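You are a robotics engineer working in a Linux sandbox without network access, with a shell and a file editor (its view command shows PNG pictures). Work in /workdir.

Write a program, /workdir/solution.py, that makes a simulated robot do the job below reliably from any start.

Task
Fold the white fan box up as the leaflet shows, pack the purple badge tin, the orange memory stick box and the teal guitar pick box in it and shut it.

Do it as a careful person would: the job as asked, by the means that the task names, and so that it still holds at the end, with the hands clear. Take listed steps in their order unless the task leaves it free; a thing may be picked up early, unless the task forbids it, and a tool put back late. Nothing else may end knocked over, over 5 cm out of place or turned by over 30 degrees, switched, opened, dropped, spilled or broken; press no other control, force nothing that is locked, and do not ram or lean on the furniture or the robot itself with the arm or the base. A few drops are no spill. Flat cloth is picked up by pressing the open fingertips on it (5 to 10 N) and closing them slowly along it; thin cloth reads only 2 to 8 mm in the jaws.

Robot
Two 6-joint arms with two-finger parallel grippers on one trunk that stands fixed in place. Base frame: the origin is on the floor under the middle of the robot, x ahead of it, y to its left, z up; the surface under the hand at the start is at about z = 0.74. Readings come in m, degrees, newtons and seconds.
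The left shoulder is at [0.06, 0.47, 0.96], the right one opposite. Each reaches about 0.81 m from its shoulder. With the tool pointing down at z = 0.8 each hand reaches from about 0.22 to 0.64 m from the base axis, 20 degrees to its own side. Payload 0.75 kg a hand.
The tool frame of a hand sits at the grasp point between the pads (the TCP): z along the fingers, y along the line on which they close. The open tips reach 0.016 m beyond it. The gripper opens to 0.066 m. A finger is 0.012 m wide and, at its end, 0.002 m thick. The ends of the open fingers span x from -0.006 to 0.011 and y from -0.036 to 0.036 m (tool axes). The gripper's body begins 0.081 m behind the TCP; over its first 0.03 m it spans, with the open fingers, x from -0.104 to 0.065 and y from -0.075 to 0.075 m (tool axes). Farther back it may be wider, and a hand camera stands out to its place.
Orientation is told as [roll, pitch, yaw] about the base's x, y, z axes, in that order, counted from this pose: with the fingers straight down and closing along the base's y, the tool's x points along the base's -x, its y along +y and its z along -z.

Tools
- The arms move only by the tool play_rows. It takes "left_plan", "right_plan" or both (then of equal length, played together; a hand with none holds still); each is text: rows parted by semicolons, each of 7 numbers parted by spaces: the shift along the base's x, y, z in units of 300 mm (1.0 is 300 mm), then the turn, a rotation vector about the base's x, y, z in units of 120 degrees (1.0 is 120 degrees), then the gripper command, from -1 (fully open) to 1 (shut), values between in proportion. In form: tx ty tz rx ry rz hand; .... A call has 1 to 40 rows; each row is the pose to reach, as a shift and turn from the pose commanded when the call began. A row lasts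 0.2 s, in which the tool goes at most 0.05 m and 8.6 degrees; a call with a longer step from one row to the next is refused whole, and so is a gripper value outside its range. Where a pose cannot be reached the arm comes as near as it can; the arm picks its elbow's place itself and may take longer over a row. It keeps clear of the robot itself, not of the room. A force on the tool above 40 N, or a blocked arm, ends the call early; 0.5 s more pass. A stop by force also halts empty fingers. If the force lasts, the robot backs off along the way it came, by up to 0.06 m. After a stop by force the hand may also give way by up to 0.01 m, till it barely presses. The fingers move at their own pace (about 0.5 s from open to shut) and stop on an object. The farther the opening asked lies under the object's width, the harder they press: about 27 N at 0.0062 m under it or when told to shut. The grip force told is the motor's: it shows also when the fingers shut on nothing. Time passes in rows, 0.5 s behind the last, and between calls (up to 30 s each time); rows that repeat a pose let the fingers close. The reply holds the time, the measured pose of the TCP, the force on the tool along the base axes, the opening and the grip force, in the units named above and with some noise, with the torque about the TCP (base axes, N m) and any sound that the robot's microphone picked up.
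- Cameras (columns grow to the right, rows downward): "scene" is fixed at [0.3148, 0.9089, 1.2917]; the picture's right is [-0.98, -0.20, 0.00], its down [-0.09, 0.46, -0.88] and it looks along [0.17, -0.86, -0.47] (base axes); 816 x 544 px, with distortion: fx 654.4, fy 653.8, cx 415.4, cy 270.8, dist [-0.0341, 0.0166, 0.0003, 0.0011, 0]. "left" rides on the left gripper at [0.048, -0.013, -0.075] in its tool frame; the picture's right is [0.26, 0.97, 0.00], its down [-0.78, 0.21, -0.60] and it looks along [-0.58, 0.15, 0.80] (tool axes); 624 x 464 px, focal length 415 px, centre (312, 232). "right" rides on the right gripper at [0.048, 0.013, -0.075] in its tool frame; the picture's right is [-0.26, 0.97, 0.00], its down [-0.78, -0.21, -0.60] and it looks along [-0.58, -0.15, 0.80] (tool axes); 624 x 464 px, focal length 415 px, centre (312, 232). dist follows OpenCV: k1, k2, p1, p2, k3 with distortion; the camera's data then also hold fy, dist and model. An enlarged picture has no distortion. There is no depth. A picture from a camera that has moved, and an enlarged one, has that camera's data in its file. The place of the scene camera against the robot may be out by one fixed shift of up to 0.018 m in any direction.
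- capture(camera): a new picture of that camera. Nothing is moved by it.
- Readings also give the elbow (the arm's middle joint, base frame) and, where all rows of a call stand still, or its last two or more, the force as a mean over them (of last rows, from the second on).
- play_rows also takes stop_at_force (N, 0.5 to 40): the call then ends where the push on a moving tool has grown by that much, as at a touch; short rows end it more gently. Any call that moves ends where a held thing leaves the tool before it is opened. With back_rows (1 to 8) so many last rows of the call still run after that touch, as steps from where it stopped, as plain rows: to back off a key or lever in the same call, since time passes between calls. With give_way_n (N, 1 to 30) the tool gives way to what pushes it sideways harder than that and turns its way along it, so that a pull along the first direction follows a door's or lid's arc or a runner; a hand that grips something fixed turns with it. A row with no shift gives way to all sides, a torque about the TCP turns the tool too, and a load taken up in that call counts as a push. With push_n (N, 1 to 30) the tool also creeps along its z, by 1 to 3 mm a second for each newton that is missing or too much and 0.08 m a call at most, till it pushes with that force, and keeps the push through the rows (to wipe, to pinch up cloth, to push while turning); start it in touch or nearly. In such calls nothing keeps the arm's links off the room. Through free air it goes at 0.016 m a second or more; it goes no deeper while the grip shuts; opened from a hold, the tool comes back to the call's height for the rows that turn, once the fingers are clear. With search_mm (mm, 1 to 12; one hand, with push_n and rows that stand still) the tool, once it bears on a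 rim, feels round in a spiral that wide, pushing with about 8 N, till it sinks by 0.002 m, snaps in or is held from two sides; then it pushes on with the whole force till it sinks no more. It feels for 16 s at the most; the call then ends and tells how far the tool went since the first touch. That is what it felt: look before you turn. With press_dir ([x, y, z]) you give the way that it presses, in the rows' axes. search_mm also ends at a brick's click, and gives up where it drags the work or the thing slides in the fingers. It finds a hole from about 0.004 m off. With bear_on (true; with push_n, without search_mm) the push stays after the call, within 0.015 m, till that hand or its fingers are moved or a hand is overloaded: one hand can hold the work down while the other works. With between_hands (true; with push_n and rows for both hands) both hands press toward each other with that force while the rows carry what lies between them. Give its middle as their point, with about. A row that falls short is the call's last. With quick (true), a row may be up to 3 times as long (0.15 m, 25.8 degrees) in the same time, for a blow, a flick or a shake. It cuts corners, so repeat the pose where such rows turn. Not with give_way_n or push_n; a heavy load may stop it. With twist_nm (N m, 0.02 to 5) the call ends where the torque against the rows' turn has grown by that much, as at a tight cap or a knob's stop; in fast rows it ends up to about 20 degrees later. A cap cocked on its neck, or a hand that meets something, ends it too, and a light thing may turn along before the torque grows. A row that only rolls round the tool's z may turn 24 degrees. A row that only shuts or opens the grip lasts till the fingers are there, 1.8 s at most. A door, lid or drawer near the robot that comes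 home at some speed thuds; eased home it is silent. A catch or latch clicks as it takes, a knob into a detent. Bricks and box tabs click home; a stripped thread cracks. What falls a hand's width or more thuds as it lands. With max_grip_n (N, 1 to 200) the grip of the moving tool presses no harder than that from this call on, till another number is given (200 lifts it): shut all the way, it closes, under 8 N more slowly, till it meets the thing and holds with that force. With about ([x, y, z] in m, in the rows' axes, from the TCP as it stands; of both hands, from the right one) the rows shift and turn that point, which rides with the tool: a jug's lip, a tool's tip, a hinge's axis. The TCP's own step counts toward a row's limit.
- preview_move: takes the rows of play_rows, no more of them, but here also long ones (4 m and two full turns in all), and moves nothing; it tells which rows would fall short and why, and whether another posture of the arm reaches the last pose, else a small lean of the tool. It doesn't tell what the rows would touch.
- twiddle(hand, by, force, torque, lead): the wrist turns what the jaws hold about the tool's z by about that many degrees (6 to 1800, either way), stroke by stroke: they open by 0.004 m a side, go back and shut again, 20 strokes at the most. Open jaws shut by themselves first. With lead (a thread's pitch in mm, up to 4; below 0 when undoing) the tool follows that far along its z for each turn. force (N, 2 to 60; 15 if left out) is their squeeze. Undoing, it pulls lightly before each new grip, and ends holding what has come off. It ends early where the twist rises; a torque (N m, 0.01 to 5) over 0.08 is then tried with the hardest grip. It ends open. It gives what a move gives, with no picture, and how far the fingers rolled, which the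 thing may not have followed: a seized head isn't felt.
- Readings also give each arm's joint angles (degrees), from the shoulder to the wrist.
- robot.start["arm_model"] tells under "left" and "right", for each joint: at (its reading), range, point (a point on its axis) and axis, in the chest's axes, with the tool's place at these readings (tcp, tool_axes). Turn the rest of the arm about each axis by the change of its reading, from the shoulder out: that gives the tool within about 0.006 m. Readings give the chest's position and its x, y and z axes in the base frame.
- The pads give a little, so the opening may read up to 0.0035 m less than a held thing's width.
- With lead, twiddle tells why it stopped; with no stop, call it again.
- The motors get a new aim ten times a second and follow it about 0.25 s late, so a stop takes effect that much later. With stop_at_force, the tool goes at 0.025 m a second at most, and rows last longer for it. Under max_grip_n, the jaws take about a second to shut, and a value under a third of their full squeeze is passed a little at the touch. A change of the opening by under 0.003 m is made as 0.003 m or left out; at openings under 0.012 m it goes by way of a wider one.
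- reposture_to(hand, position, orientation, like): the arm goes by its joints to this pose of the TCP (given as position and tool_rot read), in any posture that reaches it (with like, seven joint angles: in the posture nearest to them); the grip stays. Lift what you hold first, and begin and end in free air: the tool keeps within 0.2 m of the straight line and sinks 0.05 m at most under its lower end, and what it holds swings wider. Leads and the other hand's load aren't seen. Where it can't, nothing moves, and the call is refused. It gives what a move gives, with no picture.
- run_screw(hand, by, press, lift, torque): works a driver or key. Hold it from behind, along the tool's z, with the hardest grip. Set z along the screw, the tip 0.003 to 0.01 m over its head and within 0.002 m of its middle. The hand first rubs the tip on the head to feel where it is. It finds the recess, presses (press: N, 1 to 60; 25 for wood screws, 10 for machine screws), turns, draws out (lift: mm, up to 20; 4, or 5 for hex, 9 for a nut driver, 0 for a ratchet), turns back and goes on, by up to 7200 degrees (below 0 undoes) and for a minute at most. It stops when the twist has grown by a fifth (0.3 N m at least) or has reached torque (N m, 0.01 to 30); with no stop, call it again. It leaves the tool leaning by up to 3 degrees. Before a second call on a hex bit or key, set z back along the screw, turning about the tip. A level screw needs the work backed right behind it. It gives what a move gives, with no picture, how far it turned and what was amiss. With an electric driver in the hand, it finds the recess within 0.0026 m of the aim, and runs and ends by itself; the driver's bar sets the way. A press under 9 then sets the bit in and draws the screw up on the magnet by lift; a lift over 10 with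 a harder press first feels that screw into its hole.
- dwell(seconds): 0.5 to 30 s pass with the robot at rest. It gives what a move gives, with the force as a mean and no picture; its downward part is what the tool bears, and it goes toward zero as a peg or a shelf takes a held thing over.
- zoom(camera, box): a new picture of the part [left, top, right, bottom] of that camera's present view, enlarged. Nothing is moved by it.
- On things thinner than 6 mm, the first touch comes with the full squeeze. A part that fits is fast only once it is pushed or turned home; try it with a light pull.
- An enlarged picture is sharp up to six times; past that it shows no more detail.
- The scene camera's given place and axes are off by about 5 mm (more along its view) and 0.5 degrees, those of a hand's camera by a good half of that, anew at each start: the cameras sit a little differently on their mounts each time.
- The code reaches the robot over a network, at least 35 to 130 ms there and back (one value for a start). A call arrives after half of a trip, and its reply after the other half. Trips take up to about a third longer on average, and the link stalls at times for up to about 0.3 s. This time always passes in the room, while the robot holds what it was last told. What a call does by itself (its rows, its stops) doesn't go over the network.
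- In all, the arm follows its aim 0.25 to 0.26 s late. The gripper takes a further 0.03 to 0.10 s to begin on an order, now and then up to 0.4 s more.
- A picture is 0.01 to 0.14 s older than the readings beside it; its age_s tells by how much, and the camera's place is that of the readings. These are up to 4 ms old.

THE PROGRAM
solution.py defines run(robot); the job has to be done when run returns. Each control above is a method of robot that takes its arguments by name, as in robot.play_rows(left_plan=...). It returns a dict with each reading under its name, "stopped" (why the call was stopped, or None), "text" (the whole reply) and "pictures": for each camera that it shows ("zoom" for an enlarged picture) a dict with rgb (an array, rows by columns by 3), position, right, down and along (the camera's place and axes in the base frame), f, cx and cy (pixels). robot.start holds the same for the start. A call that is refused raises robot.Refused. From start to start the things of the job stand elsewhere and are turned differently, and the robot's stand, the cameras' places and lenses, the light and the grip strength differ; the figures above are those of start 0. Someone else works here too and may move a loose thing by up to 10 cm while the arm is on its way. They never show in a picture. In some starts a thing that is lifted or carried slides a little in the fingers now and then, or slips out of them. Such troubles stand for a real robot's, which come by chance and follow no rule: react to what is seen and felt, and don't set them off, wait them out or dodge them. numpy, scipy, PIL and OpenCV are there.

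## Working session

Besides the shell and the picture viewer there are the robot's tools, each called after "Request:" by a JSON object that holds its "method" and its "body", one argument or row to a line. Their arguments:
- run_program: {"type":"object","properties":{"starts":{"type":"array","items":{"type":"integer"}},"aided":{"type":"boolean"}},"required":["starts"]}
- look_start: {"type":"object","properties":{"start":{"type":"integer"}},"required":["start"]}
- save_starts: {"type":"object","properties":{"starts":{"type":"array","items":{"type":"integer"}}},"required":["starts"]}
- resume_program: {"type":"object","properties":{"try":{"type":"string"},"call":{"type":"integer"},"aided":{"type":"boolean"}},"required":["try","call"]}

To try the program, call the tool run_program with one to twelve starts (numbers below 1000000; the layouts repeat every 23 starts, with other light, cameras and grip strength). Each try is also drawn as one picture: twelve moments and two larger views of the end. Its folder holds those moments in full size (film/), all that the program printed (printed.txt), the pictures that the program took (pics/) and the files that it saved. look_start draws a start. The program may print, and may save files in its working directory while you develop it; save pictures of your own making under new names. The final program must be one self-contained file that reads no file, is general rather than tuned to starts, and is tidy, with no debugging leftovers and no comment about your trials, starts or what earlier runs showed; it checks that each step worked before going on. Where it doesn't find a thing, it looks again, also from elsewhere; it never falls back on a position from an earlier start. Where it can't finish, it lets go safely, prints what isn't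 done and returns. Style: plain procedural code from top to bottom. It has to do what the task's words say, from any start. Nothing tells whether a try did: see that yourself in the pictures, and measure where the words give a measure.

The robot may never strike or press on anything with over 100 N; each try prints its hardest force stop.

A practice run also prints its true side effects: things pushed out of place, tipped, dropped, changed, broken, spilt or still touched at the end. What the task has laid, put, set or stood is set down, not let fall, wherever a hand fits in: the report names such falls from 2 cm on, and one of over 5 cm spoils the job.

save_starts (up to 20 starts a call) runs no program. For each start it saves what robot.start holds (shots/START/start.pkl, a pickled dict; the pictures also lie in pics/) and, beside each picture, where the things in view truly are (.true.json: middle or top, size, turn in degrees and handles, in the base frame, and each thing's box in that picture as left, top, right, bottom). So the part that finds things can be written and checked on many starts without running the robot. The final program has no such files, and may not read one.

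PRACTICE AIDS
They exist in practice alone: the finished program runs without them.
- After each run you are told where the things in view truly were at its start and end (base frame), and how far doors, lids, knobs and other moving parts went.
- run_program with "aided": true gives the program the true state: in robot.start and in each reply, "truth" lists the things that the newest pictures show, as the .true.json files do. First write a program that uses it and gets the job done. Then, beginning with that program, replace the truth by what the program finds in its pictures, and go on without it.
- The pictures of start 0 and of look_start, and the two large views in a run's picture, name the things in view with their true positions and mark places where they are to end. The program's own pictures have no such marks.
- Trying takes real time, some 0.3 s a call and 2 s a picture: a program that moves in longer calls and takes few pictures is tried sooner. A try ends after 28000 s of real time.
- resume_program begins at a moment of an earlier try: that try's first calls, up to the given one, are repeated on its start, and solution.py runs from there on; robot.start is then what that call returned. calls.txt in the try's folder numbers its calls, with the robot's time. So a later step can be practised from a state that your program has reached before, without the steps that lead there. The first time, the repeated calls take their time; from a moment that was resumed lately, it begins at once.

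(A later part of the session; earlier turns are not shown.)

```bash
cd /workdir; cat src/b_card.py src/c_cal.py
```

```text
# ---------------------------------------------------------------- the box as a model
# Box frame: origin on the table under the middle of the floor panel, u to the box's right,
# v towards the lid, z up. Outlines are those of the flat blank, in mm.
THICK = 0.003
DIM = {'side':131.7,'sv': 66.4, 'eu0': 89.5, 'eu1': 129.8, 'fe': 124.6, 'fc': 104.2, 'ec': 119.8, 'be': 118.1, 'bc': 98.0, 'wall': 86.9, 'top': 83.9, 'iw': 81.0, 'iv': 164.3, 'lid': 82.8, 'lv': 242.3, 'wu': 119.2, 'w0': 119.9, 'w1': 159.7, 'w2': 221.0, 'w3': 235.1, 'wa': 122.4, 'wb': 91.8, 'wc': 133.2, 'wd': 103.8, 't0': 77.4, 't1': 65.7, 'tv': 278.7}


def make_panels(d):
    """name: (parent, hinge point, hinge axis, outline, indices of the outline's creased sides)"""
    def both(pts):
        return pts + [(-u, v) for u, v in pts[::-1]]
    panels = {
        'floor': (None, (0, 0), (1, 0), both([(86.5, -69), (86.5, 69)]), (0, 1, 2, 3)),
        'front': ('floor', (0, -69), (-1, 0), both([(d['wall'], -114), (d['wall'], -69)]), (1, 3)),
        'top': ('front', (0, -114), (-1, 0), both([(d['top'], -121), (d['top'], -114)]), (1, 3)),
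        'inner': ('top', (0, -121), (-1, 0), both([(d['iw'], -d['iv']), (d['top'], -121)]), (1,)),
        'back': ('floor', (0, 69), (1, 0), both([(d['wall'], 69), (d['wall'], 114.2)]), (1, 3)),
        'lid': ('back', (0, 114.2), (1, 0), both([(d['lid'], 114.2), (d['lid'], d['lv'])]), (0, 1, 2, 3)),
        'tuck': ('lid', (0, d['lv']), (1, 0), both([(d['t0'], d['lv']), (d['t1'], d['tv'])]), (3,))}
    for name, s in (('L', -1), ('R', 1)):
        def flip(pts):
            return [(s * u, v) for u, v in pts]
        panels['side' + name] = ('floor', (s * 86.5, 0), (0, -s), flip(
            [(86.5, -d['sv']), (d['side'], -d['sv']), (d['side'], d['sv']), (86.5, d['sv'])]), (0, 2, 3))
        panels['front_ear' + name] = ('side' + name, (0, -65.8), (-1, 0), flip(
            [(d['eu0'], -d['fe']), (d['ec'], -d['fe']), (d['eu1'], -d['fc']), (d['eu1'], -65.8), (d['eu0'], -65.8)]), (3,))
        panels['back_ear' + name] = ('side' + name, (0, 65.8), (1, 0), flip(
            [(d['eu0'], d['be']), (d['ec'], d['be']), (d['eu1'], d['bc']), (d['eu1'], 65.8), (d['eu0'], 65.8)]), (3,))
        panels['wing' + name] = ('lid', (s * 82.3, 0), (0, -s), flip(
            [(d['lid'], d['w0']), (d['wb'], d['wa']), (d['wd'], d['wc']), (d['wu'], d['w1']), (d['wu'], d['w2']),
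             (d['lid'], d['w3'])]), (5,))
    return panels


PANELS = make_panels(DIM)


def panel_poses(angles):
    """Pose of every panel (flat coordinates to box frame) for these crease angles."""
    out = {}
    for name, (parent, point, axis, _, _) in PANELS.items():
        p = np.r_[np.array(point) / 1000, THICK / 2]
        R = rot(np.r_[axis, 0], angles.get(name, 0.0))
        out[name] = (out[parent] if parent else np.eye(4)) @ pose(p - R @ p, R)
    return out


def prism(outline):
    """Half-spaces (n, c) with n.x <= c of a panel: its cut sides, then its upper and lower face."""
    a = np.array(outline, float) / 1000
    e = np.roll(a, -1, 0) - a
    n = np.column_stack([e[:, 1], -e[:, 0]]) / np.linalg.norm(e, axis=1)[:, None]
    n *= np.sign(((a - a.mean(0)) * n).sum(1))[:, None]
    return (np.vstack([np.column_stack([n, 0 * n[:, 0]]), UP, -UP]), np.r_[(n * a).sum(1), THICK, 0.0])


def cast(eye, rays, normals, offsets):
    """Where rays enter a convex body: distance (inf for a miss) and index of the face."""
    along = rays @ normals.T
    with np.errstate(divide='ignore', invalid='ignore'):
        t = (offsets - normals @ eye) / along
    enter = np.where(along < 0, t, -np.inf)
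    near, far = enter.max(1), np.where(along > 0, t, np.inf).min(1)
    return np.where((near < far) & (near > 0), near, np.inf), enter.argmax(1)


def finger_points(gap, s):
    """Corners of one finger in the tool frame; s is the side it is on."""
    rings = ((.016, .0065, 0, .002), (-.034, .025, .004, .024), (-.049, .030, .006, .028), (-.085, .022, .007, .028))
    return np.array([(x * w + .0025 - .002 * s, s * (gap / 2 + y), z) for z, w, y0, y1 in rings for x in (-1, 1) for y in (y0, y1)])


def camera_pose(pic):
    return pose(pic['position'], exp(log(np.column_stack([pic['right'], pic['down'], pic['along']]))))


def project(pic, C, X):
    """Pixels and depths of points X for a camera at pose C."""
    q = (X - C[:3, 3]) @ C[:3, :3]
    z = np.maximum(q[:, 2], 1e-4)
    return np.column_stack([q[:, 0] / z * pic['f'] + pic['cx'], q[:, 1] / z * pic['f'] + pic['cy']]), q[:, 2]


def pixel_rays(pic, C, px):
    return np.column_stack([(px[:, 0] - pic['cx']) / pic['f'], (px[:, 1] - pic['cy']) / pic['f'], np.ones(len(px))]) @ C[:3, :3].T


def edge_samples(spacing=.004):
    """Points along the panels' rims on both faces: panel, point, direction, side index, face height."""
    out = []
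    for i, (_, _, _, outline, _) in enumerate(PANELS.values()):
        a = np.array(outline, float) / 1000
        for k in range(len(a)):
            e = a[(k + 1) % len(a)] - a[k]
            n = max(1, int(np.linalg.norm(e) / spacing))
            for t in (np.arange(n) + .5) / n:
                out += [np.r_[i, a[k] + e * t, z, e / np.linalg.norm(e), 0, k] for z in (0, THICK)]
    return np.array(out)


def what_is_seen(poses, eye, rays):
    """For each ray the depth, the panel hit (-1: none) and whether it is hit on a cut side."""
    depth, panel, cut = np.full(len(rays), np.inf), np.full(len(rays), -1), np.zeros(len(rays), bool)
    for i, (name, (_, _, _, outline, creases)) in enumerate(PANELS.items()):
        T = poses[name]
        t, face = cast(T[:3, :3].T @ (eye - T[:3, 3]), rays @ T[:3, :3], *prism(outline))
        nearer = t < depth
        depth[nearer], panel[nearer] = t[nearer], i
        cut[nearer] = ((face < len(outline)) & ~np.isin(face, creases))[nearer]
    return depth, panel, cut


def visible_edges(pic, C, angles, samples):
    """The model's rim points that show as card against a cut edge (kind 0) or against the table (kind 1)."""
    poses = panel_poses(angles)
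    T = np.array(list(poses.values()))[samples[:, 0].astype(int)]
    X = np.einsum('nij,nj->ni', T[:, :3, :3], samples[:, 1:4]) + T[:, :3, 3]
    px, z = project(pic, C, X)
    tangent = project(pic, C, X + 1e-4 * np.einsum('nij,nj->ni', T[:, :3, :3], samples[:, 4:7]))[0] - px
    normal = tangent[:, ::-1] * [1, -1] / (np.linalg.norm(tangent, axis=1)[:, None] + 1e-12)
    h, w = pic['rgb'].shape[:2]
    keep = (z > .02) & (px[:, 0] > 3) & (px[:, 0] < w - 4) & (px[:, 1] > 3) & (px[:, 1] < h - 4)
    samples, X, px, z, normal = samples[keep], X[keep], px[keep], z[keep], normal[keep]
    da, pa, ca = what_is_seen(poses, C[:3, 3], pixel_rays(pic, C, px + 1.3 * normal))
    db, pb, cb = what_is_seen(poses, C[:3, 3], pixel_rays(pic, C, px - 1.3 * normal))
    white_a, white_b = (pa >= 0) & ~ca, (pb >= 0) & ~cb
    own = ((pa == samples[:, 0]) | (pb == samples[:, 0])) & (np.minimum(da, db) > z - .004)
    edge = what_is_seen(poses, C[:3, 3], pixel_rays(pic, C, px))[0] > z - .0012
    keep = own & edge & (white_a != white_b)
    normal[white_a] *= -1
    kind = np.where(ca | cb, 0, 1)
    return samples[keep], normal[keep], kind[keep]


def channels(pic):
    """Log brightness and greenness of a picture, kept with it."""
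    if 'channels' not in pic:
        rgb = cv2.GaussianBlur(pic['rgb'].astype(np.float32), (0, 0), .7)
        pic['channels'] = np.log(rgb.mean(2) + 25), np.log(rgb + 12) @ np.float32([-.5, 1, -.5])
    return pic['channels']


def profiles(image, px, normal, reach):
    s = np.arange(-reach, reach + .01, .5)
    at = (px[:, None] + s[None, :, None] * normal[:, None]).astype(np.float32)
    return cv2.remap(image, at[..., 0], at[..., 1], cv2.INTER_LINEAR, borderMode=cv2.BORDER_REPLICATE), s


def edge_response(pic, px, normal, kind, reach):
    """How much each place along the normals looks like the expected edge (0 to about 1)."""
    light, green = channels(pic)
    l, s = profiles(light, px, normal, reach + 2)
    g, _ = profiles(green, px, normal, reach + 2)
    hidden, _ = profiles(pic['hidden'], px, normal, reach + 2)
    dark, greener = l[:, :-8] - l[:, 8:], g[:, 8:] - g[:, :-8]
    fine = np.where(kind[:, None] == 0, l[:, 3:-5] - l[:, 5:-3], (g[:, 5:-3] - g[:, 3:-5]) * 2.5 + .5 * (l[:, 3:-5] - l[:, 5:-3]))
    strength = np.where(kind[:, None] == 0, dark / .7, np.maximum(greener / .13, (dark - .5) / .7))
    strength = np.clip(strength, 0, 1) * (hidden[:, 4:-4] < .01) * np.clip((.125 - g[:, :-8]) / .06, 0, 1)
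    return strength, fine, s[4:-4]


def find_edges(pic, px, normal, kind, reach):
    """Offset along each normal of the best edge nearby, and its strength."""
    strength, fine, s = edge_response(pic, px, normal, kind, reach)
    peak = np.zeros(fine.shape, bool)
    peak[:, 1:-1] = (fine[:, 1:-1] >= fine[:, :-2]) & (fine[:, 1:-1] > fine[:, 2:])
    score = strength * peak * np.exp(-.5 * (s / (.8 * reach)) ** 2) * np.sqrt(np.clip(fine / .3, 0, 1))
    k = np.clip(score.argmax(1), 1, len(s) - 2)
    i = np.arange(len(k))
    a, b, c = fine[i, k - 1], fine[i, k], fine[i, k + 1]
    return s[k] + .25 * np.clip((a - c) / np.minimum(a - 2 * b + c, -1e-6), -1, 1), strength[i, k] * (score[i, k] > .05)


def model_points(samples, angles):
    T = np.array(list(panel_poses(angles).values()))[samples[:, 0].astype(int)]
    return np.einsum('nij,nj->ni', T[:, :3, :3], samples[:, 1:4]) + T[:, :3, 3]


# ---------------------------------------------------------------- fitting the model to pictures

BOX = {'pose': None, 'angles': {}}
SAMPLES = edge_samples()
SLACK = np.array([.0007] * 3 + [.0025] * 3)  # how far a single picture's camera may be from where it is reckoned
SEEN = {'scene': np.zeros(6), 'left': np.zeros(6), 'right': np.zeros(6)}


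def shifted(x):
    return pose(x[:3], exp(x[3:]))


def hide_body(mask, pic, C, points):
    """Mark the convex hull of these points, as far as it lies ahead of the camera."""
    local = apply(inv(C), points)
    ahead, behind = local[local[:, 2] > .01], local[local[:, 2] <= .01]
    if len(ahead) and len(behind):
        t = (ahead[:, None, 2] - .01) / (ahead[:, None, 2] - behind[None, :, 2])
        ahead = np.vstack([ahead, (ahead[:, None] + t[..., None] * (behind[None] - ahead[:, None])).reshape(-1, 3)])
    if len(ahead) > 2:
        cv2.fillConvexPoly(mask, cv2.convexHull(project(pic, np.eye(4), ahead)[0].astype(np.int32)), 1)


def corners(x, y, z):
    return np.array([(a, b, c) for a in x for b in y for c in z], float)


def arm_bodies(h, q, gap):
    """The arm as clouds of points whose hulls cover it: two fingers, then the rest."""
    T, _, points = chain(h, q)
    hand = [finger_points(gap, -1), finger_points(gap, 1), corners((-.03, .03), (-.075, .075), (-.11, -.081)),
            corners((.03, .067), (-.027, .027), (-.105, -.07)), corners((-.106, 0), (-.025, .025), (-.15, -.1)),
            corners((-.035, .035), (-.03, .03), (-.22, -.1))]
    cube = corners(*[(-.03, .03)] * 3)
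    return [apply(T, b) for b in hand] + [np.vstack([points[a] + cube, points[b] + cube]) for a, b in ((4, 2), (2, 0))]


def view_pose(view, offset=None, mount=None):
    """Where the camera of a picture truly was."""
    cam = view['camera']
    mount = SEEN[cam] if mount is None else mount
    if cam == 'scene':
        return camera_pose(view) @ shifted(mount)
    return fk(cam, view['q'] + (ARM[cam]['offset'] if offset is None else offset)) @ view['mount'] @ shifted(mount)


def as_view(pic, cam):
    """A picture with what is needed to place it, and with the robot's own parts marked."""
    view = dict(pic, camera=cam, trim=np.eye(4), slack=1)
    if cam != 'scene':
        view['q'] = read_joints(cam)
        view['mount'] = inv(fk(cam, view['q'])) @ camera_pose(pic)
    C, mask = view_pose(view), np.zeros(pic['rgb'].shape[:2], np.uint8)
    for h in HANDS:
        for body in arm_bodies(h, joints(h), opening(h))[:2 if h == cam else None]:
            hide_body(mask, view, C, body)
    black = (cv2.GaussianBlur(pic['rgb'].max(2), (0, 0), 1) < 70).astype(np.uint8)
    black = cv2.morphologyEx(black, cv2.MORPH_OPEN, np.ones((17, 17), np.uint8)) & cv2.dilate(mask, np.ones((61, 61), np.uint8))
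    view['hidden'] = cv2.dilate(mask | black, np.ones((13, 13), np.uint8)).astype(np.float32)
    VIEWS.append((view, dict(BOX['angles']), BOX['pose'], STATE['reply'].get('truth')))  # DEV
    return view


def look(cam):
    return as_view(STATE['robot'].capture(camera=cam)['pictures'][cam], cam)


def look_from_afar(centre, radius):
    """An enlarged picture of the scene camera around a point."""
    pic = STATE['scene']
    (at,), (depth,) = project(pic, camera_pose(pic) @ shifted(SEEN['scene']), np.array([centre]))
    size = np.array(pic['rgb'].shape[1::-1])
    half = np.minimum(np.array([1, size[1] / size[0]]) * max(radius / depth * pic['f'], size[0] / 12), size / 2)
    at = np.clip(at, half, size - half)
    box = [int(x) for x in np.r_[at - half, at + half]]
    return as_view(STATE['robot'].zoom(camera='scene', box=box)['pictures']['zoom'], 'scene')


def borne_by(creases):
    """Which of the rim points move with these creases."""
    moving = set(creases)
    for name, (parent, *_) in PANELS.items():
        if parent in moving:
            moving.add(name)
    return np.array([name in moving for name in PANELS])[SAMPLES[:, 0].astype(int)]


def fit(views, spread, reaches, leave_out=()):
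    """Fit the box to the edges in these pictures. spread names what may change, and by about how much:
    'box' (6 numbers), creases (degrees), a camera's mount or an arm's joint offsets. Returns the share of
    each panel's expected edge points that was found, and how many were expected."""
    blocks, sigma = {}, []
    for key, s in list(spread.items()) + [(i, SLACK * view['slack']) for i, view in enumerate(views)]:
        s = np.atleast_1d(s)
        blocks[key] = np.arange(len(sigma), len(sigma) + len(s))
        sigma += list(s)
    sigma = np.array(sigma, float)
    x = np.zeros(len(sigma))

    def part(x, key, size=6):
        return x[blocks[key]] if key in blocks else np.zeros(size)

    def angles_of(x):
        return {name: BOX['angles'].get(name, 0.0) + part(x, name, 1)[0] for name in PANELS}

    def eye(x, i):
        cam = views[i]['camera']
        offset = None if cam == 'scene' else ARM[cam]['offset'] + part(x, cam + ' joints')
        C = view_pose(views[i], offset, SEEN[cam] + part(x, cam))
        return inv(BOX['pose'] @ shifted(part(x, 'box'))) @ C @ views[i]['trim'] @ shifted(part(x, i))

    creases = [k for k in blocks if k in PANELS]
    for reach in reaches:
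        H, g = np.eye(len(x)), -x / sigma
        found, wanted = np.zeros(len(PANELS)), np.zeros(len(PANELS))
        angles = angles_of(x)
        for i, view in enumerate(views):
            C = eye(x, i)
            samples, normal, kind = visible_edges(view, C, angles, SAMPLES[~borne_by(leave_out)])
            X = model_points(samples, angles)
            px, depth = project(view, C, X)
            free = view['hidden'][px[:, 1].astype(int), px[:, 0].astype(int)] == 0
            if free.sum() < 3:
                continue
            samples, normal, kind, X, px, depth = (a[free] for a in (samples, normal, kind, X, px, depth))
            per_mm = view['f'] / depth / 1000
            span = np.clip(reach * np.median(per_mm), 2.5, 130)
            d, strength = find_edges(view, px, normal, kind, np.round(span))
            np.add.at(wanted, samples[:, 0].astype(int), 1)
            np.add.at(found, samples[:, 0].astype(int), (strength > .4) & (np.abs(d) < np.maximum(1.5, per_mm)))
            J = np.zeros((len(d), len(x)))
            for key in [k for k in ('box', view['camera'], view['camera'] + ' joints', i) if k in blocks] + creases:
                for j in blocks[key]:
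                    y = x.copy()
                    y[j] += sigma[j] * 1e-3
                    moved = project(view, C, model_points(samples, angles_of(y))) if key in PANELS else project(view, eye(y, i), X)
                    J[:, j] = ((moved[0] - px) * normal).sum(1) * 1e3
            weight = (strength > .4) / (1 + (4 * d / span) ** 2) / (span / 2) ** 2
            H += J.T @ (J * weight[:, None])
            g += J.T @ (weight * d)
        x += sigma * np.linalg.solve(H, g)
    BOX['angles'] = angles_of(x)
    BOX['pose'] = BOX['pose'] @ shifted(part(x, 'box'))
    for cam in SEEN:
        SEEN[cam] = SEEN[cam] + part(x, cam)
    for h in HANDS:
        ARM[h]['offset'] = ARM[h]['offset'] + part(x, h + ' joints')
        ARM[h]['q'] = ARM[h]['q'] + part(x, h + ' joints')
    for i, view in enumerate(views):
        view['trim'] = view['trim'] @ shifted(part(x, i))
    doubt = sigma * np.sqrt(np.diag(np.linalg.inv(H)))
    return dict(share=found.sum() / max(wanted.sum(), 1), found=dict(zip(PANELS, found)), wanted=dict(zip(PANELS, wanted)),
                doubt={key: doubt[j] for key, j in blocks.items()})




def agreement(views, angles, samples):
    """How well the pictures bear out the edges of these rim points: each one found counts for, each one missed against."""
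    total = 0.0
    for view in views:
        C = inv(BOX['pose']) @ view_pose(view) @ view['trim']
        seen, normal, kind = visible_edges(view, C, angles, samples)
        px, depth = project(view, C, model_points(seen, angles))
        free = view['hidden'][px[:, 1].astype(int), px[:, 0].astype(int)] == 0
        if free.any():
            reach = np.round(max(.002 * view['f'] / np.median(depth), 2.5))
            d, strength = find_edges(view, px[free], normal[free], kind[free], reach)
            total += (np.minimum(strength / .6, 1) * (1 - .5 * (d / reach) ** 2) - .25).sum()
    return total


def sweep(views, name, low, high):
    """Set a crease to the angle between low and high that fits the pictures best."""
    angles = np.arange(low, high + 1, 2.5)
    scores = [agreement(views, {**BOX['angles'], name: a}, SAMPLES[borne_by([name])]) for a in angles]
    BOX['angles'][name] = angles[np.argmax(scores)]
    return max(scores)


def search(view, reach, turn):
    """Move the model, by up to this far and this many degrees, to where it best covers white card with green table around."""
    rgb = cv2.blur(np.log(view['rgb'].astype(np.float32) + 12), (3, 3))
    green = np.clip((rgb @ np.float32([-.5, 1, -.5]) - .04) / .04, 0, 1)
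    grey = (1 - green) * (np.ptp(rgb, axis=2) < .36) * (rgb[..., 1] > np.log(70))
    card = grey * np.where(rgb[..., 1] > np.median(rgb[..., 1][green > .5]) - .1, 1, .6)
    looks = np.pad(np.where(view['hidden'] > 0, .7, [card, .7 * (1 - card) + .3 * green]), ((0, 0), (1, 1), (1, 1)), constant_values=.7)
    C = inv(BOX['pose']) @ view_pose(view)
    grid = np.mgrid[-.2:.2:.012, -.22:.34:.012, :1].reshape(3, -1).T
    poses = panel_poses(BOX['angles'])
    inside = np.vstack([apply(poses[name], grid[(grid @ prism(p[3])[0][:-2].T < prism(p[3])[1][:-2]).all(1)]) for name, p in PANELS.items()])
    covered = what_is_seen(poses, C[:3, 3], grid - C[:3, 3])[1] >= 0
    around = grid[~covered & (np.linalg.norm(grid[:, None] - grid[covered][None], axis=2).min(1) < .03)]
    points, which = np.vstack([inside[::3], around]), np.r_[np.zeros(len(inside[::3]), int), np.ones(len(around), int)]
    steps = np.arange(-reach, reach, .01)
    shifts = np.array([(x, y, 0) for x in steps for y in steps])
    best = -1, None
    for yaw in np.arange(-turn, turn + 1, 4):
        px = project(view, C, (shifts[:, None] + points @ rot(UP, yaw).T).reshape(-1, 3))[0]
        px = np.clip(px + 1.5, 0, np.array(looks.shape[:0:-1]) - 1).astype(int).reshape(len(shifts), -1, 2)
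        score = cv2.GaussianBlur(looks[which, px[..., 1], px[..., 0]].mean(1).reshape(len(steps), -1), (0, 0), .8)
        if score.max() > best[0]:
            best = score.max(), pose(shifts[score.argmax()], rot(UP, yaw))
    BOX['pose'] = BOX['pose'] @ best[1]
    return best[0]
# ---------------------------------------------------------------- looking

ON_TABLE = np.array([1, 1, .01, .002, .002, 6])
MOUNT_DOUBT = [.003] * 3 + [.005] * 3


def place(x, y, yaw):
    return pose([x, y, TABLE - .0005], rot(UP, yaw))


def park(h):
    travel(h, postures(h, pose([.3, .35 if h == 'left' else -.35, 1.05], DOWN))[0], OPEN)


def viewing_posture(h, target, distance, tilt, towards, spin):
    """Joint angles with which the hand's camera looks at a point from this far, tilted towards a heading."""
    R = rot([-sin(towards), cos(towards), 0], -tilt) @ rot(UP, spin) @ DOWN
    ray = unit([-.45, .1 if h == 'left' else -.1, .9])
    T = pose(target - R @ (np.array([.048, 0, -.075]) + ray * distance), R)
    if T[2, 3] < TABLE + .09 or (R @ ray)[2] > -.6:
        return None
    return next((q for q in postures(h, T) if q[4] > 0 and abs(q[3]) < 80 and joint_room(h, q) > 5), None)


def overview(h, target, distance=.27, aside=0):
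    """A picture of the hand's camera from above a point, taken with its wrist turned as little as possible, or by aside."""
    for tilt in (0, 15, 30, 45):
        options = [viewing_posture(h, target, distance, tilt, heading(target - shoulder(h)), spin) for spin in range(0, 360, 15)]
        options = [q for q in options if q is not None]
        if options:
            travel(h, min(options, key=lambda q: np.abs(q - ARM[h]['q'] - [0, 0, 0, 0, 0, aside]).sum()), OPEN)
            return look(h)
    raise Stuck('the %s camera gets no view' % h)


def find_blank():
    """Search the table for the flat blank: with the scene camera, and failing that with the left hand's."""
    for spot in (None, (.42, .2), (.42, .4), (.42, 0)):
        BOX.update(pose=place(*(spot or (.42, .2)), 0), angles=dict.fromkeys(PANELS, 0.0))
        view = look_from_afar(BOX['pose'][:3, 3], .55) if spot is None else overview('left', BOX['pose'][:3, 3], .42)
        view['slack'] = 12
        score = search(view, .27, 180)
        share = fit([view], {'box': ON_TABLE * .01}, (20, 14, 10, 6, 4, 2, 1.5))['share']
        print('blank', spot, score, share)  # DEV
        if score > .76 and share > .6:
            return
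    raise Stuck('the flat box was not found')


def calibration_postures(h, area, count):
    """Very different postures in which the hand's camera sees this stretch of the blank."""
    rng = np.random.default_rng(1)
    options = [viewing_posture(h, apply(BOX['pose'], [rng.uniform(-.06, .06), rng.uniform(*area), 0]), rng.uniform(.22, .36),
                               rng.uniform(0, 45), rng.uniform(0, 360), rng.uniform(0, 360)) for _ in range(600)]
    options = [q for q in options if q is not None]
    if len(options) < count:
        raise Stuck('the %s camera gets no view' % h)
    chosen = [min(options, key=lambda q: np.abs(q - ARM[h]['q']).sum())]
    while len(chosen) < count:
        chosen.append(max(options, key=lambda q: min(np.linalg.norm((q - c) * [2, 1, 1, 1.5, 1.5, .7]) for c in chosen)))
    return chosen


def calibrate(h, area, count=8):
    """Look at the card from several postures and work out the arm's joint offsets and its camera's place.
    The left arm's first joint is taken as true; the right arm is fitted to the box as the left has seen it."""
    chosen, believed, views = calibration_postures(h, area, count), BOX['pose'], []
    while chosen:
        travel(h, chosen.pop(int(np.argmin([np.abs(q - ARM[h]['q']).max() for q in chosen]))), OPEN, .08)
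        views.append(look(h))
    doubt = np.array([.01 if h == 'left' else 1.5, .8, .8, 2.5, 1.5, 2])
    rng = np.random.default_rng(0)
    for attempt in range(12):
        offset = rng.normal(size=6) * doubt * (attempt > 0)
        ARM[h].update(q=ARM[h]['q'] - ARM[h]['offset'] + offset, offset=offset)
        SEEN[h], BOX['pose'] = np.zeros(6), believed
        fit([dict(view) for view in views], {'box': ON_TABLE * (.02 if h == 'left' else .001), h + ' joints': 1.5 * doubt},
            (70, 60, 50, 40, 30, 22, 16, 12, 8))
        r = fit([dict(view) for view in views], {'box': ON_TABLE * .003, h + ' joints': doubt, h: MOUNT_DOUBT}, (8, 5, 3, 2, 1.5, 1, 1))
        print(h, '%.2f' % r['share'], ARM[h]['offset'], r['doubt'][h + ' joints'], SEEN[h] * 1000)  # DEV
        if r['share'] > .62:
            return
    BOX['pose'] = believed
    raise Moved


def calibrate_scene():
    """Work out how the scene camera sits, from the blank whose place is known."""
    known = BOX['pose']
    view = look_from_afar(apply(known, [0, .05, 0]), .32)
    search(view, .07, 4)
    SEEN['scene'] = np.r_[camera_pose(view)[:3, :3].T @ (known[:3, 3] - BOX['pose'][:3, 3]), 0, 0, 0]
    BOX['pose'] = known
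    r = fit([view], {'scene': [.03] * 3 + [.01] * 3}, (20, 14, 10, 6, 4, 2, 1.5, 1))
    print('scene %.2f' % r['share'], SEEN['scene'] * 1000)  # DEV


def survey(guesses=(), u=0.0, v=0.0, h='left', searching=False):
    """Look at the box around u, v with a hand's camera and the scene camera, and bring the model up to date.
    guesses lists the creases that may have changed, each with its least and greatest angle."""
    names, before = [name for name, _, _ in guesses], BOX['pose']
    for attempt in range(4):
        target = apply(BOX['pose'], [u, v, .02])
        views = [dict(overview(h, target, .27 + .05 * attempt, 70 * (attempt > 1)), slack=2),
                 dict(look_from_afar(target, .34 if attempt or searching else .24), slack=5)]
        if attempt or searching:
            search(views[attempt < 2], .14, 48)
        first = fit(views, {'box': ON_TABLE * .008}, (14, 10, 6, 4, 2.5, 1.5), names)['share']
        if first > .5:
            break
        print('LOST %.2f' % first)  # DEV
        BOX['pose'] = before
    else:
        raise Stuck('the box was lost from sight')
    scores = [sweep(views, *guess) for guess in guesses]
    spread = {name: 3 if name in names else 1 for name, angle in BOX['angles'].items() if angle or name in names}
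    r = fit(views, {'box': ON_TABLE * .002, **spread}, (3, 2, 1.5, 1))
    compare('  sv %.2f %.2f %s' % (first, r['share'], np.round(scores)), names)  # DEV
    return views


def refresh(h):
    """Take the box's place from the hand's camera, close up."""
    before = BOX['pose']
    r = fit([look(h)], {'box': ON_TABLE * .004}, (8, 5, 3, 2, 1))
    print('r%.2f/%.0f' % (r['share'], 1000 * apart(before, BOX['pose'])[0]), end=' ')  # DEV
    if r['share'] < .3 and sum(r['wanted'].values()) > 25:
        BOX['pose'] = before
        raise Moved
```

```bash
cd /workdir; cat src/d_fold.py
```

```text
# ---------------------------------------------------------------- folding

EDGES = {'sideL': ('sideL', -131.7, 0), 'sideR': ('sideR', 131.7, 0), 'wingL': ('wingL', -119.2, 0), 'wingR': ('wingR', 119.2, 0),
         'inner': ('inner', 0, -164.3), 'front': ('top', 0, -121), 'tuck': ('tuck', 0, 278.7)}


LID_LINE = -.025  # where along the box both hands work on the lid


def crease_frame(name, along=0.0):
    """On the underside of the parent panel at a crease: x towards the flap, y along the crease, z to the inside."""
    parent, point, axis, _, _ = PANELS[name]
    y = -np.r_[axis, 0.0]
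    place = np.r_[point, 0] / 1000 + np.abs(y) * along
    return BOX['pose'] @ panel_poses({**BOX['angles'], 'top': 0})[parent] @ pose(place, np.column_stack([np.cross(y, UP), y, UP]))


def across(x, z, lean, gap, side, finger=-1):
    """Tool pose in a crease frame, closing across the crease and leaning inwards, with the tip of the inner (-1)
    or outer (1) finger at x, z."""
    closing = np.array([cos(lean), 0, sin(lean)])
    R = axes([sin(lean), 0, -cos(lean)], side * closing)
    return pose(np.array([x, 0, z]) - finger * closing * gap / 2 - R @ [.0025, 0, TIP], R)


def path(h, frame, steps):
    """A plan through (pose in the frame, opening) steps."""
    plan = []
    for T, gap in steps:
        plan += line(h, [frame @ T], gap, .012, 7.5, plan[-1][0] if plan else None)
    return plan


def follow(h, frame, steps, **options):
    return play({h: path(h, frame, steps)}, **options)


def flap_gap(angle, length, anchor, lean):
    """Opening at which the outer finger touches a flap at this angle while the inner tip stands on its anchor."""
    turn = angle - lean
    to_hinge = np.array([anchor, -THICK / 2])
    if turn > 90:
        return (THICK / 2 + to_hinge @ [sin(angle), -cos(angle)]) / sin(turn)
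    edge = to_hinge + length * np.array([cos(angle), sin(angle)]) + THICK / 2 * np.array([sin(angle), -cos(angle)])
    return edge @ [cos(lean), sin(lean)] - .09 * max(edge @ [-sin(lean), cos(lean)], 0)


def pinch_plan(start, goal, length, anchor, most):
    """A list of (flap angle, lean, opening) for a pinch whose inner tip stands this far from the crease."""
    first = -2.5 if start < 8 else 0
    angles = np.linspace(start, goal, int((goal - start) / 4) + 2)
    leans = np.linspace(first, most, 200)
    steps, lean = [], first
    for a in angles:
        # The edge keeps its place on the pad while it is lifted by friction; later it slides on the leaning finger.
        up_pad = length * sin(a - leans) - anchor * sin(leans)
        held = length * sin(start - first) - anchor * sin(first)
        lean = max(lean, leans[np.abs(up_pad - held).argmin()] if a < 90 else 0, most * np.clip((a - 70) / 45, -1, 1))
        if lean >= most and a - lean < 47 and steps and steps[-1][1] >= most:
            break
        gap = flap_gap(a, length, anchor, lean)
        if a - lean > 90 and (anchor * cos(lean) < length * cos(180 - a + lean) + .002 or anchor * sin(lean) / sin(a - lean) < .016):
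            break
        steps.append((a, lean, gap))
    return [s for i, s in enumerate(steps) if s[0] < 30 or (len(steps) - i) % 2]


def flap(name):
    """How steep and how long a flap is, from its crease to the edge that the outer finger takes."""
    panel, u, v = EDGES[name]
    edge = apply(inv(crease_frame(name)) @ BOX['pose'] @ panel_poses(BOX['angles'])[panel], [u / 1000, v / 1000, THICK / 2])
    return np.degrees(np.arctan2(edge[2] - THICK / 2, edge[0])), np.hypot(edge[2] - THICK / 2, edge[0])


def pinch_entry(name):
    """For a flap as it stands: its angle and length, the inner tip's distance from the crease, how much farther out the hand
    has to come down, and from which height."""
    start, length = flap(name)
    anchor = min(OPEN - .006 - length * cos(start), length - .003)
    if name != 'front':
        return start, length, anchor, .003, .02 + length * sin(start)
    x, z = roof_point(*(BOX['angles'][k] for k in ('front', 'top', 'inner')), .0433)
    return start, length, anchor, max(x + .009 - OPEN + anchor, .005), z + .02


def pinch(h, name, goal, along=0.0, most=38):
    """One fingertip holds the card down beside the crease, the other lifts the flap and bends it towards this angle."""
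    start, length, anchor, wide, height = pinch_entry(name)
    steps = pinch_plan(start, goal, length, anchor, most)
    first, (_, lean, last) = steps[0][1], steps[-1]
    frame = crease_frame(name, along)
    i, q, room = choose(h, [[frame @ across(wide - anchor, z, a, g, side) for z, a, g in ((height, first, OPEN), (0, first, OPEN), (0, lean, last))]
                            for side in (1, -1)])
    side = (1, -1)[i]
    travel(h, q, OPEN)
    refresh(h)
    start, length, anchor, wide, height = pinch_entry(name)
    steps = pinch_plan(start, goal, length, anchor, most)
    first, low = steps[0][1], .011 + max(wide - anchor, 0) * np.tan(np.radians(min(start, 45)))
    follow(h, crease_frame(name, along), [(across(wide - anchor, z, first, OPEN, side), OPEN) for z in (height - .01, low)]
           + [(across(-anchor, .01, first, OPEN, side), OPEN)])
    refresh(h)
    frame = crease_frame(name, along)
    tip = lambda: (0, -side * opening(h) / 2, TIP)  # DEV
    push = -(15 if start < 15 else 12) * UP - 3 * frame[:3, 0]
    follow(h, frame, [(across(-anchor, z, first - .5, OPEN, side), OPEN) for z in (.008, .004, THICK, THICK)], push=-8 * UP)
    deep = .011 if start < 50 else .006
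    follow(h, frame, [(across(-anchor, THICK, first, steps[0][2], side), steps[0][2] - deep)] * 5,
           max_grip_n=10 if start < 50 else 30, push=push)
    felt = opening(h), STATE['reply'][h + '_grip_force']  # DEV
    if start < 50 and abs(opening(h) - steps[0][2]) < .007:
        anchor += opening(h) + .001 - steps[0][2]
        steps = pinch_plan(start, goal, length, anchor, most)
    way = [(across(-anchor, THICK, lean, gap, side), gap - np.interp(lean, (10, 35), (deep, .007 if start < 8 else .0045)))
           for a, lean, gap in steps]
    done = follow(h, frame, way[1:] + way[-1:], push=push)
    say('%s %.0f>%.0f rm%.0f an%.0f (%.0f/%.0f)' % (SHORT[name], start, steps[-1][0], room, anchor * 1000, felt[0] * 1000, felt[1]), h, tip())  # DEV
    here = inv(frame) @ tool(h)
    lean, x = np.degrees(np.arcsin(here[0, 2])), apply(here, [0, -side * opening(h) / 2, TIP])[0]
    _, eased, gap = next(s for s in steps if s[0] > .6 * (steps[-1][0] - 12) - 8 or s is steps[-1])
    eased, gap = min(eased, lean), max(gap + .002, opening(h))
    way = [(lean + (eased - lean) * t, opening(h) + (gap - opening(h)) * t) for t in np.r_[0, 0, np.linspace(0, 1, 8)]]
    follow(h, frame, [(across(x, THICK, a, g, side), g) for a, g in way], push=-5 * UP * done)
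    if name == 'front':
        follow(h, frame, [(across(x + dx, z, a, OPEN, side), OPEN) for dx, z, a in ((0, THICK, eased), (0, .014, 0), (.012, .02, 0), (.012, .085, 0))])
    else:
        move(h, [aim(h)] * 2 + [aim(h) @ pose([0, 0, -.012]), aim(h) @ pose([0, 0, -.06])], min(opening(h) + .008, OPEN))


def tilt_for(h, point):
    """How far the fingers have to point away from the shoulder to reach a place on the table."""
    return np.interp(np.hypot(*(point - shoulder(h))[:2]), (.53, .62, .7), (0, 18, 40))


def reaching(h, point, tilt=None, spin=0):
    """Tool pose with the fingertips at a point, tilted so that they point away from the shoulder."""
    R = rot(UP, heading(point - shoulder(h))) @ rot([0, 1, 0], -(tilt_for(h, point) if tilt is None else tilt)) @ rot(UP, spin) @ DOWN
    return pose(point - R @ [.0025, 0, TIP], R)


def drag(h, spot):
    """Draw the flat blank along under the fingertips until the middle of its floor is at this spot."""
    way = [reaching(h, p + THICK * UP) for p in np.linspace(BOX['pose'][:3, 3], spot, 4)]
    _, q, _ = choose(h, [[lifted(way[0], .05)] + way])
    travel(h, q, 0)
    move(h, [lifted(way[0], .012), lifted(way[0], .003)], step=.015)
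    move(h, way[:1] * 3 + way + way[-1:], step=.015, push=-7 * UP + 3 * unit(spot - BOX['pose'][:3, 3]))
    let_go(h)
    BOX['pose'] = pose(spot, BOX['pose'][:3, :3])


def nudged(turn):
    """Where the flat blank gets to when it is turned by a push on a wing."""
    return BOX['pose'] @ turn_about([0, -.105, 0], UP, turn)


def nudge(h, turn, height):
    """Turn the flat blank by pushing a wing's edge with the pad of one finger, this far clear of the table.
    False if the fingertip caught on the table."""
    s = np.sign(turn)

    def at(angle, side):
        edge = nudged(angle) @ pose([s * .1192, .19, height], rot(UP, 90 - 90 * s))
        tilt = tilt_for(h, edge[:3, 3]) * edge[:3, 1] @ unit(edge[:3, 3] - shoulder(h))
        return edge @ pose([0, 0, .004 * abs(sin(tilt))], rot([1, 0, 0], tilt)) @ across(0, 0, -8, OPEN, side, 1)
    angles = np.linspace(-3 * s, turn, 8)
    i, q, _ = choose(h, [[lifted(at(angles[0], side), .06)] + [at(a, side) for a in angles] for side in (1, -1)])
    travel(h, q, OPEN)
    refresh(h)
    way = [at(a, (1, -1)[i]) for a in angles]
    move(h, [lifted(way[0], .012), lifted(way[0], .004)] + way[:1] * 2, step=.012)
    free = move(h, way + way[-1:], step=.008, stop_at_force=24)
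    say('nudge', h)  # DEV
    move(h, [aim(h) @ pose([0, (1, -1)[i] * .004, -.008]), lifted(aim(h), .06)])
    BOX['pose'] = nudged(turn * free)
    return free


def carry(h, goal):
    """Take the box by a side wall and slide it to this pose."""
    start = BOX['pose']
    grips = [pose([s * .0865, 0, .018 + TIP], rot(UP, spin) @ DOWN) for s in (-1, 1) for spin in (90, -90)]
    i, q, room = choose(h, [[lifted(start @ G, .05)] + [between(start, goal, t) @ G for t in np.linspace(0, 1, 5)] for G in grips])
    travel(h, q, .04)
    refresh(h)
    start, G = BOX['pose'], grips[i]
    out = pose([np.sign(G[0, 3]) * .006, 0, 0])
    move(h, [start @ out @ G], step=.015)
    move(h, [start @ G] * 3, 0, max_grip_n=25)
    move(h, [between(start, goal, t) @ G for t in np.linspace(0, 1, 5)[1:]], step=.015, turn=5)
    move(h, [goal @ out @ G] * 2, .035)
    move(h, [lifted(aim(h), .06)])
    BOX['pose'] = goal
    say('carried rm%.0f' % room, h)  # DEV


def hold(h, u, v, tilt, spin=0, newtons=10):
    """Press the card on the table with the fingertips, and keep pressing."""
    T = reaching(h, apply(BOX['pose'], [u, v, THICK]), tilt, spin)
    _, q, room = choose(h, [[lifted(T, .04), T]])
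    travel(h, q, .03)
    move(h, [lifted(T, .008), T], step=.01)
    move(h, [T] * 4, push=-newtons * UP)
    say('hold room %.0f' % room, h)  # DEV


def let_go(h):
    move(h, [aim(h)] * 2 + [lifted(aim(h), .05)])


def fold_ear(h, name, goal):
    """Take an ear between the fingers and turn it about its crease."""
    parent, point, _, outline, _ = PANELS[name]
    right, back = np.sign(outline[0][0]), np.sign(point[1])

    def at(angle, side, up=0.0):
        ear = BOX['pose'] @ panel_poses({**BOX['angles'], parent: 86, name: angle})[name]
        R = axes([-right, 0, 0], [0, 0, side])
        return ear @ pose(np.array([right * (.114 + up), point[1] / 1000 + back * .036, THICK / 2]) - R @ [.0025, 0, TIP], R)
    start = BOX['angles'][name]
    angles = np.linspace(start, goal, int((goal - start) / 10) + 2)
    i, q, room = choose(h, [[at(start, side, .04)] + [at(a, side) for a in angles] for side in (1, -1)])
    side = (1, -1)[i]
    travel(h, q, .03, .06)
    refresh(h)
    move(h, [at(start, side)], step=.012)
    move(h, [at(start, side)] * 3, 0, max_grip_n=200)

    move(h, [at(a, side) for a in angles] + [at(goal, side)], turn=8)

    rest = .6 * (goal - 12)
    move(h, [at(a, side) for a in np.linspace(goal, rest, 6)], turn=8)
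    move(h, [at(rest, side)] * 2 + [at(rest, side, .04)], .016)


def roof_point(front, top, inner, down):
    """In the front crease's frame: a point on the outside of the inner wall, this far from its crease."""
    def way(a):
        return np.array([cos(a), sin(a)])
    return (np.array([0, THICK / 2]) + .045 * way(front) + .007 * way(front + top) + down * way(front + top + inner)
            + THICK / 2 * way(front + top + inner - 90))


def roll_plan():
    """Two lists of (inner tip's x, z, lean, opening) in the front crease's frame. The inner fingertip pushes the wall up by
    the inner wall's root; then, with the outer finger backing the wall, it folds the inner wall over and slides down inside."""
    rest = np.array([BOX['angles'][k] for k in ('front', 'top', 'inner')])
    upright = np.array([89, rest[1] + 7, rest[2] + 7])
    tips = [roof_point(*(rest + (upright - rest) * [t, t ** .3, t ** .3]), .007) for t in np.linspace(0, 1, 8)]
    raising = [(x, z, -40, .023) for x, z in [tips[0] + [.01, .01]] + tips]
    rolling = [(x, z, lean, (THICK / 2 + .001 - x) / cos(lean)) for x, z, lean in (
        (-.0135, .048, -39), (-.0145, .045, -37), (-.0155, .041, -32), (-.017, .036, -24), (-.0185, .03, -14), (-.02, .024, -4), (-.021, .018, 5))]
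    return raising, rolling


def roll_front(h):
    raising, rolling = roll_plan()
    x, z, lean, gap = raising[0]
    frame = crease_frame('front')
    i, q, room = choose(h, [[frame @ across(x + .015, z + .04, lean, gap, side)]
                            + [frame @ across(*s, side) for s in (raising + rolling)[::2]] for side in (1, -1)])
    side = (1, -1)[i]
    travel(h, q, gap)
    refresh(h)
    frame = crease_frame('front')
    tip = lambda: (0, -side * opening(h) / 2, TIP)  # DEV
    raising, rolling = ([(across(*s, side), s[3]) for s in steps] for steps in roll_plan())
    follow(h, frame, raising[:1], max_grip_n=200)
    follow(h, frame, raising[1:], push=-2 * frame[:3, 0] - 2 * UP)
    follow(h, frame, rolling[:3], push=-1 * frame[:3, 0] - 6 * UP)
    follow(h, frame, rolling[3:], push=-1 * frame[:3, 0] - 2 * UP)
    say('roll rm%.0f' % room, h, tip())  # DEV
    follow(h, frame, [(across(.002, .02, 5, max(gap, .01), side, 1), gap) for gap in np.r_[np.linspace(.022, .006, 8), 0, 0]])
    say('shut', h, tip())  # DEV
    for lean in (8, 11, 14, 17, 20, 23):
        follow(h, frame, [(across(-.0085, .018, lean, .011, side), 0)] * 2, push=-8 * UP)
        if 'click' in STATE['reply']['text']:
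            break
    say('twist %d' % lean, h, tip())  # DEV
    follow(h, frame, [(across(-.0085 - (gap - .012) / 2, z, a, gap, side), gap) for z, a, gap in
                      ((.018, lean + 4, .014), (.018, lean + 2, .018), (.019, 12, .024), (.02, 0, .04), (.02, 0, .06), (.09, 0, .06))])


def press_home(h):
    """Press on the top of the rolled wall, so that its tabs sink into their slots."""
    def at(z, spin):
        return BOX['pose'] @ pose([0, -.064, z + TIP], rot(UP, spin) @ DOWN) @ pose([-.0025, 0, 0])
    i, q, room = choose(h, [[at(.08, spin), at(.045, spin)] for spin in (90, -90)])
    travel(h, q, OPEN, .07)
    refresh(h)
    move(h, [at(z, (90, -90)[i]) for z in (.056, .052, .05)], step=.012)
    for newtons in (6, 13):
        move(h, [at(.048, (90, -90)[i])] * 4, push=-newtons * UP)
    say('home', h)  # DEV
    let_go(h)


def bend_strip(h, anchor=.003):
    """Crease the narrow strip between front wall and inner wall: one fingertip stands in its crease, the other turns it up."""
    reach, height = roof_point(0, BOX['angles']['top'], BOX['angles']['inner'], .0433) - [.045, 0]
    wide = min(reach + anchor + .012, OPEN)
    frame = crease_frame('top')
    i, q, room = choose(h, [[frame @ across(-anchor, z, lean, gap, side) for z, lean, gap in ((height + .015, 0, wide), (0, 0, wide), (0, 45, .003))]
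                            for side in (1, -1)])
    side = (1, -1)[i]
    tip = lambda: (0, -side * opening(h) / 2, TIP)  # DEV
    travel(h, q, wide)
    refresh(h)
    follow(h, crease_frame('top'), [(across(-anchor - .002, .01, 0, wide, side), wide)])
    refresh(h)
    frame = crease_frame('top')
    push = -14 * UP - 6 * frame[:3, 0]
    follow(h, frame, [(across(-anchor, z, 0, wide, side), wide) for z in (.008, .004, THICK, THICK)], push=-8 * UP)
    follow(h, frame, [(across(-anchor, THICK, 0, gap, side), gap - .003) for gap in np.r_[np.linspace(wide, .012, 12), .012]], push=push, max_grip_n=18)
    for leans in ((0, 5, 10), (15, 20, 25, 30), (35, 40, 45, 45)):
        follow(h, frame, [(across(-anchor, THICK, lean, np.interp(lean, (0, 45), (.011, .005)), side), 0) for lean in leans], push=push,
               max_grip_n=18 if leans[0] < 10 else 200)
    say('strip rm%.0f' % room, h, tip())  # DEV
    follow(h, frame, [(across(-anchor - .001, THICK, lean, gap, side), gap) for lean, gap in ((45, .008), (38, .014), (30, .02), (20, .026), (10, .032), (5, .036))], push=-4 * UP)
    move(h, [aim(h)] * 2 + [aim(h) @ pose([0, 0, -.07])])


def curl_strip(h, anchor=.05):
    """Bend the strip well past a right angle: one fingertip holds the floor down, the other pushes the strip over."""
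    reach, height = roof_point(0, BOX['angles']['top'], BOX['angles']['inner'], .0433) - [.045, 0]
    clear = max(reach + .008 + anchor - OPEN, .002)
    frame = crease_frame('top')
    i, q, room = choose(h, [[frame @ across(clear - anchor, z, lean, OPEN, side) for z, lean in ((height + .015, 0), (0, 0), (0, 9))]
                            for side in (1, -1)])
    side = (1, -1)[i]
    travel(h, q, OPEN)
    refresh(h)
    follow(h, crease_frame('top'), [(across(x - anchor, .01, 0, OPEN, side), OPEN) for x in (clear, 0)])
    refresh(h)
    frame = crease_frame('top')
    push = -15 * UP - 4 * frame[:3, 0]
    follow(h, frame, [(across(-anchor, z, 0, OPEN, side), OPEN) for z in (.008, .004, THICK, THICK)], push=-8 * UP)
    follow(h, frame, [(across(-anchor, THICK, 0, anchor + .007, side), anchor)] * 5, push=push, max_grip_n=10)
    trace('touch', h, side, frame=frame)  # DEV
    for lean, x in ((2, .005), (4, .003), (6, .001), (8, -.001), (9, -.003)):
        follow(h, frame, [(across(-anchor, THICK, lean, anchor + x, side), anchor + x - .006)] * 2, push=push, max_grip_n=200)
        trace('curl', h, side, frame=frame)  # DEV
    follow(h, frame, [(across(-anchor, THICK, lean, gap, side), gap) for lean, gap in ((8, .052), (6, .058), (3, .063), (3, OPEN))], push=-4 * UP)
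    follow(h, frame, [(across(x - anchor, z, 3, OPEN, side), OPEN) for x, z in ((0, THICK), (0, .012), (0, .075))])


def from_front(x, z, gap=0):
    """In the back crease's frame: the right hand's pose with its upper fingertip at x, z, and its opening."""
    return across(x, z, 38, gap, -1, 1), gap


def steady():
    """Hold the box with the right hand: one fingertip on top of the front wall, the other before it."""
    way = [from_front(-.1335, z, .008) for z in (.1, .058, .053, .049)]
    _, q, room = choose('right', [[crease_frame('back', LID_LINE) @ T for T, _ in way]])
    travel('right', q, .008)
    refresh('right')
    frame = crease_frame('back', LID_LINE)
    follow('right', frame, way[1:])
    follow('right', frame, way[-1:] * 4, push=-8 * UP + .5 * frame[:3, 0])
    say('steady rm%.0f' % room, 'right')  # DEV


def lift_poses(goal, side, up=0.0):
    bent = BOX['angles']['tuck']
    tuck = BOX['pose'] @ panel_poses({**BOX['angles'], 'back': goal * .6, 'lid': goal * .4, 'tuck': bent - goal * .15})['tuck']
    return tuck @ pose([.04, .262 + up, THICK / 2], axes([0, -1, 0], [0, 0, side])) @ pose([-.0025, 0, -TIP])


def lift_lid(goal=88):
    """Take the lid up by its tuck, so that it stays raised and a finger gets behind it."""
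    h, at = 'left', lift_poses
    angles = np.linspace(BOX['angles']['back'] + BOX['angles']['lid'], goal, 8)
    i, q, room = choose(h, [[at(angles[0], side, .04)] + [at(a, side) for a in angles] for side in (1, -1)])
    side = (1, -1)[i]
    travel(h, q, .03, .07)
    refresh(h)
    move(h, [at(angles[0], side)], step=.012)
    move(h, [at(angles[0], side)] * 3, 0, max_grip_n=200)
    move(h, [at(a, side) for a in angles] + [at(goal, side)], step=.02)
    say('lifted rm%.0f gap %.0f' % (room, 1000 * body_gap(joints('left'), joints('right'))), h)  # DEV
    rest = .6 * (goal - 24)
    move(h, [at(a, side) for a in np.linspace(goal, rest, 5)], step=.02)
    move(h, [at(rest, side)] * 2 + [at(rest, side, .04)], .024)


def on_lid(back, lid, down, tuck=None):
    """In the back crease's frame: a point on the outside of the lid, or of the tuck, this far from the crease between them."""
    def way(a):
        return np.array([cos(a), sin(a)])
    corner = np.array([0, THICK / 2]) + .0452 * way(back) + .1281 * way(back + lid)
    slope = back + lid + (tuck or 0)
    return corner + (down if tuck else -down) * way(slope) + THICK / 2 * way(slope - 90)


def from_behind(lid, side, clear=0.0):
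    """The left hand's pose and opening with one fingertip on the lid and the other behind the upright back wall."""
    x, z = on_lid(90, lid, .074)
    return across(x, z, -np.degrees(np.arccos((THICK / 2 + clear - x) / .062)), .062, side), .062


def raising_plan(side):
    """The upper fingertip gets under the lid's end, pushes the lid upright, slides down it and presses the back wall home."""
    tips = []
    for back, lid in np.linspace((BOX['angles']['back'], BOX['angles']['lid']), (66, 24), 5):
        steep = max(back + lid, 60)
        tips.append(on_lid(back, lid, 0) - .02 * np.array([cos(steep), sin(steep)]))
    tips = [tips[0] + [.04, .007], tips[0] + [.008, -.006]] + tips + [on_lid(68, 24, .05), on_lid(70, 25, .074), on_lid(80, 35, .074)]
    return [(across(*tip, -55, .062, side), .062) for tip in tips] + [from_behind(lid, side, .005) for lid in (44, 50)]


def shut_lid():
    frame = crease_frame('back', LID_LINE)
    i, q, room = choose('left', [[frame @ T for T, _ in raising_plan(side) + [from_behind(90, side)]] for side in (1, -1)])
    side = (1, -1)[i]
    tip = lambda: (0, -side * opening('left') / 2, TIP)  # DEV
    travel('left', ik('left', lifted(fk('left', q), .06), q), .062, .16)
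    refresh('left')
    frame = crease_frame('back', LID_LINE)
    back = frame[:3, 0]
    follow('left', frame, raising_plan(side), max_grip_n=200)
    say('lid rm%.0f side %d' % (room, side), 'left', tip())  # DEV
    follow('right', frame, [from_front(x, z, gap) for x, z, gap in ((-.1335, .049, .008), (-.1335, .05, .008), (-.138, .053, .008), (-.145, .05, 0), (-.143, .04, 0))])
    follow('left', frame, [from_behind(lid, side, clear) for lid, clear in ((55, .004), (60, .002), (63, 0), (63, 0))], push=-UP - back)
    say('lid', 'left', tip())  # DEV
    bent = BOX['angles']['tuck']
    x, z = on_lid(90, 63, .023, bent)
    follow('right', frame, [from_front(*p) for p in ((-.16, .055), (x - .026, z - .002), (x - .008, z + .007))])
    say('at tuck', 'right')  # DEV
    follow('right', frame, [from_front(*on_lid(90, 63, .023, a)) for a in np.linspace(bent, 108, 7)], push=2 * back)
    say('turned', 'right')  # DEV
    lids = np.r_[np.linspace(63, 76.5, 7), 76.5]
    play({'left': path('left', frame, [from_behind(lid, side) for lid in lids]),
          'right': path('right', frame, [from_front(*on_lid(90, lid, .023, np.interp(lid, (70, 77), (108, 104)))) for lid in lids])},
         push={'left': -UP - back, 'right': 3 * back})
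    say('in', 'right'); say('', 'left', tip())  # DEV
    follow('right', frame, [from_front(x, z) for x, z in ((-.13, .055), (-.145, .06), (-.15, .09))])
    follow('left', frame, [from_behind(lid, side, .003) for lid in (80, 84, 87, 88, 88)], push=-2 * UP)
    say('down', 'left', tip())  # DEV
    follow('left', frame, [from_behind(88, side, .004)] * 2 + [(pose([.01, 0, z]) @ from_behind(88, side)[0], .062) for z in (.01, .07)])
```

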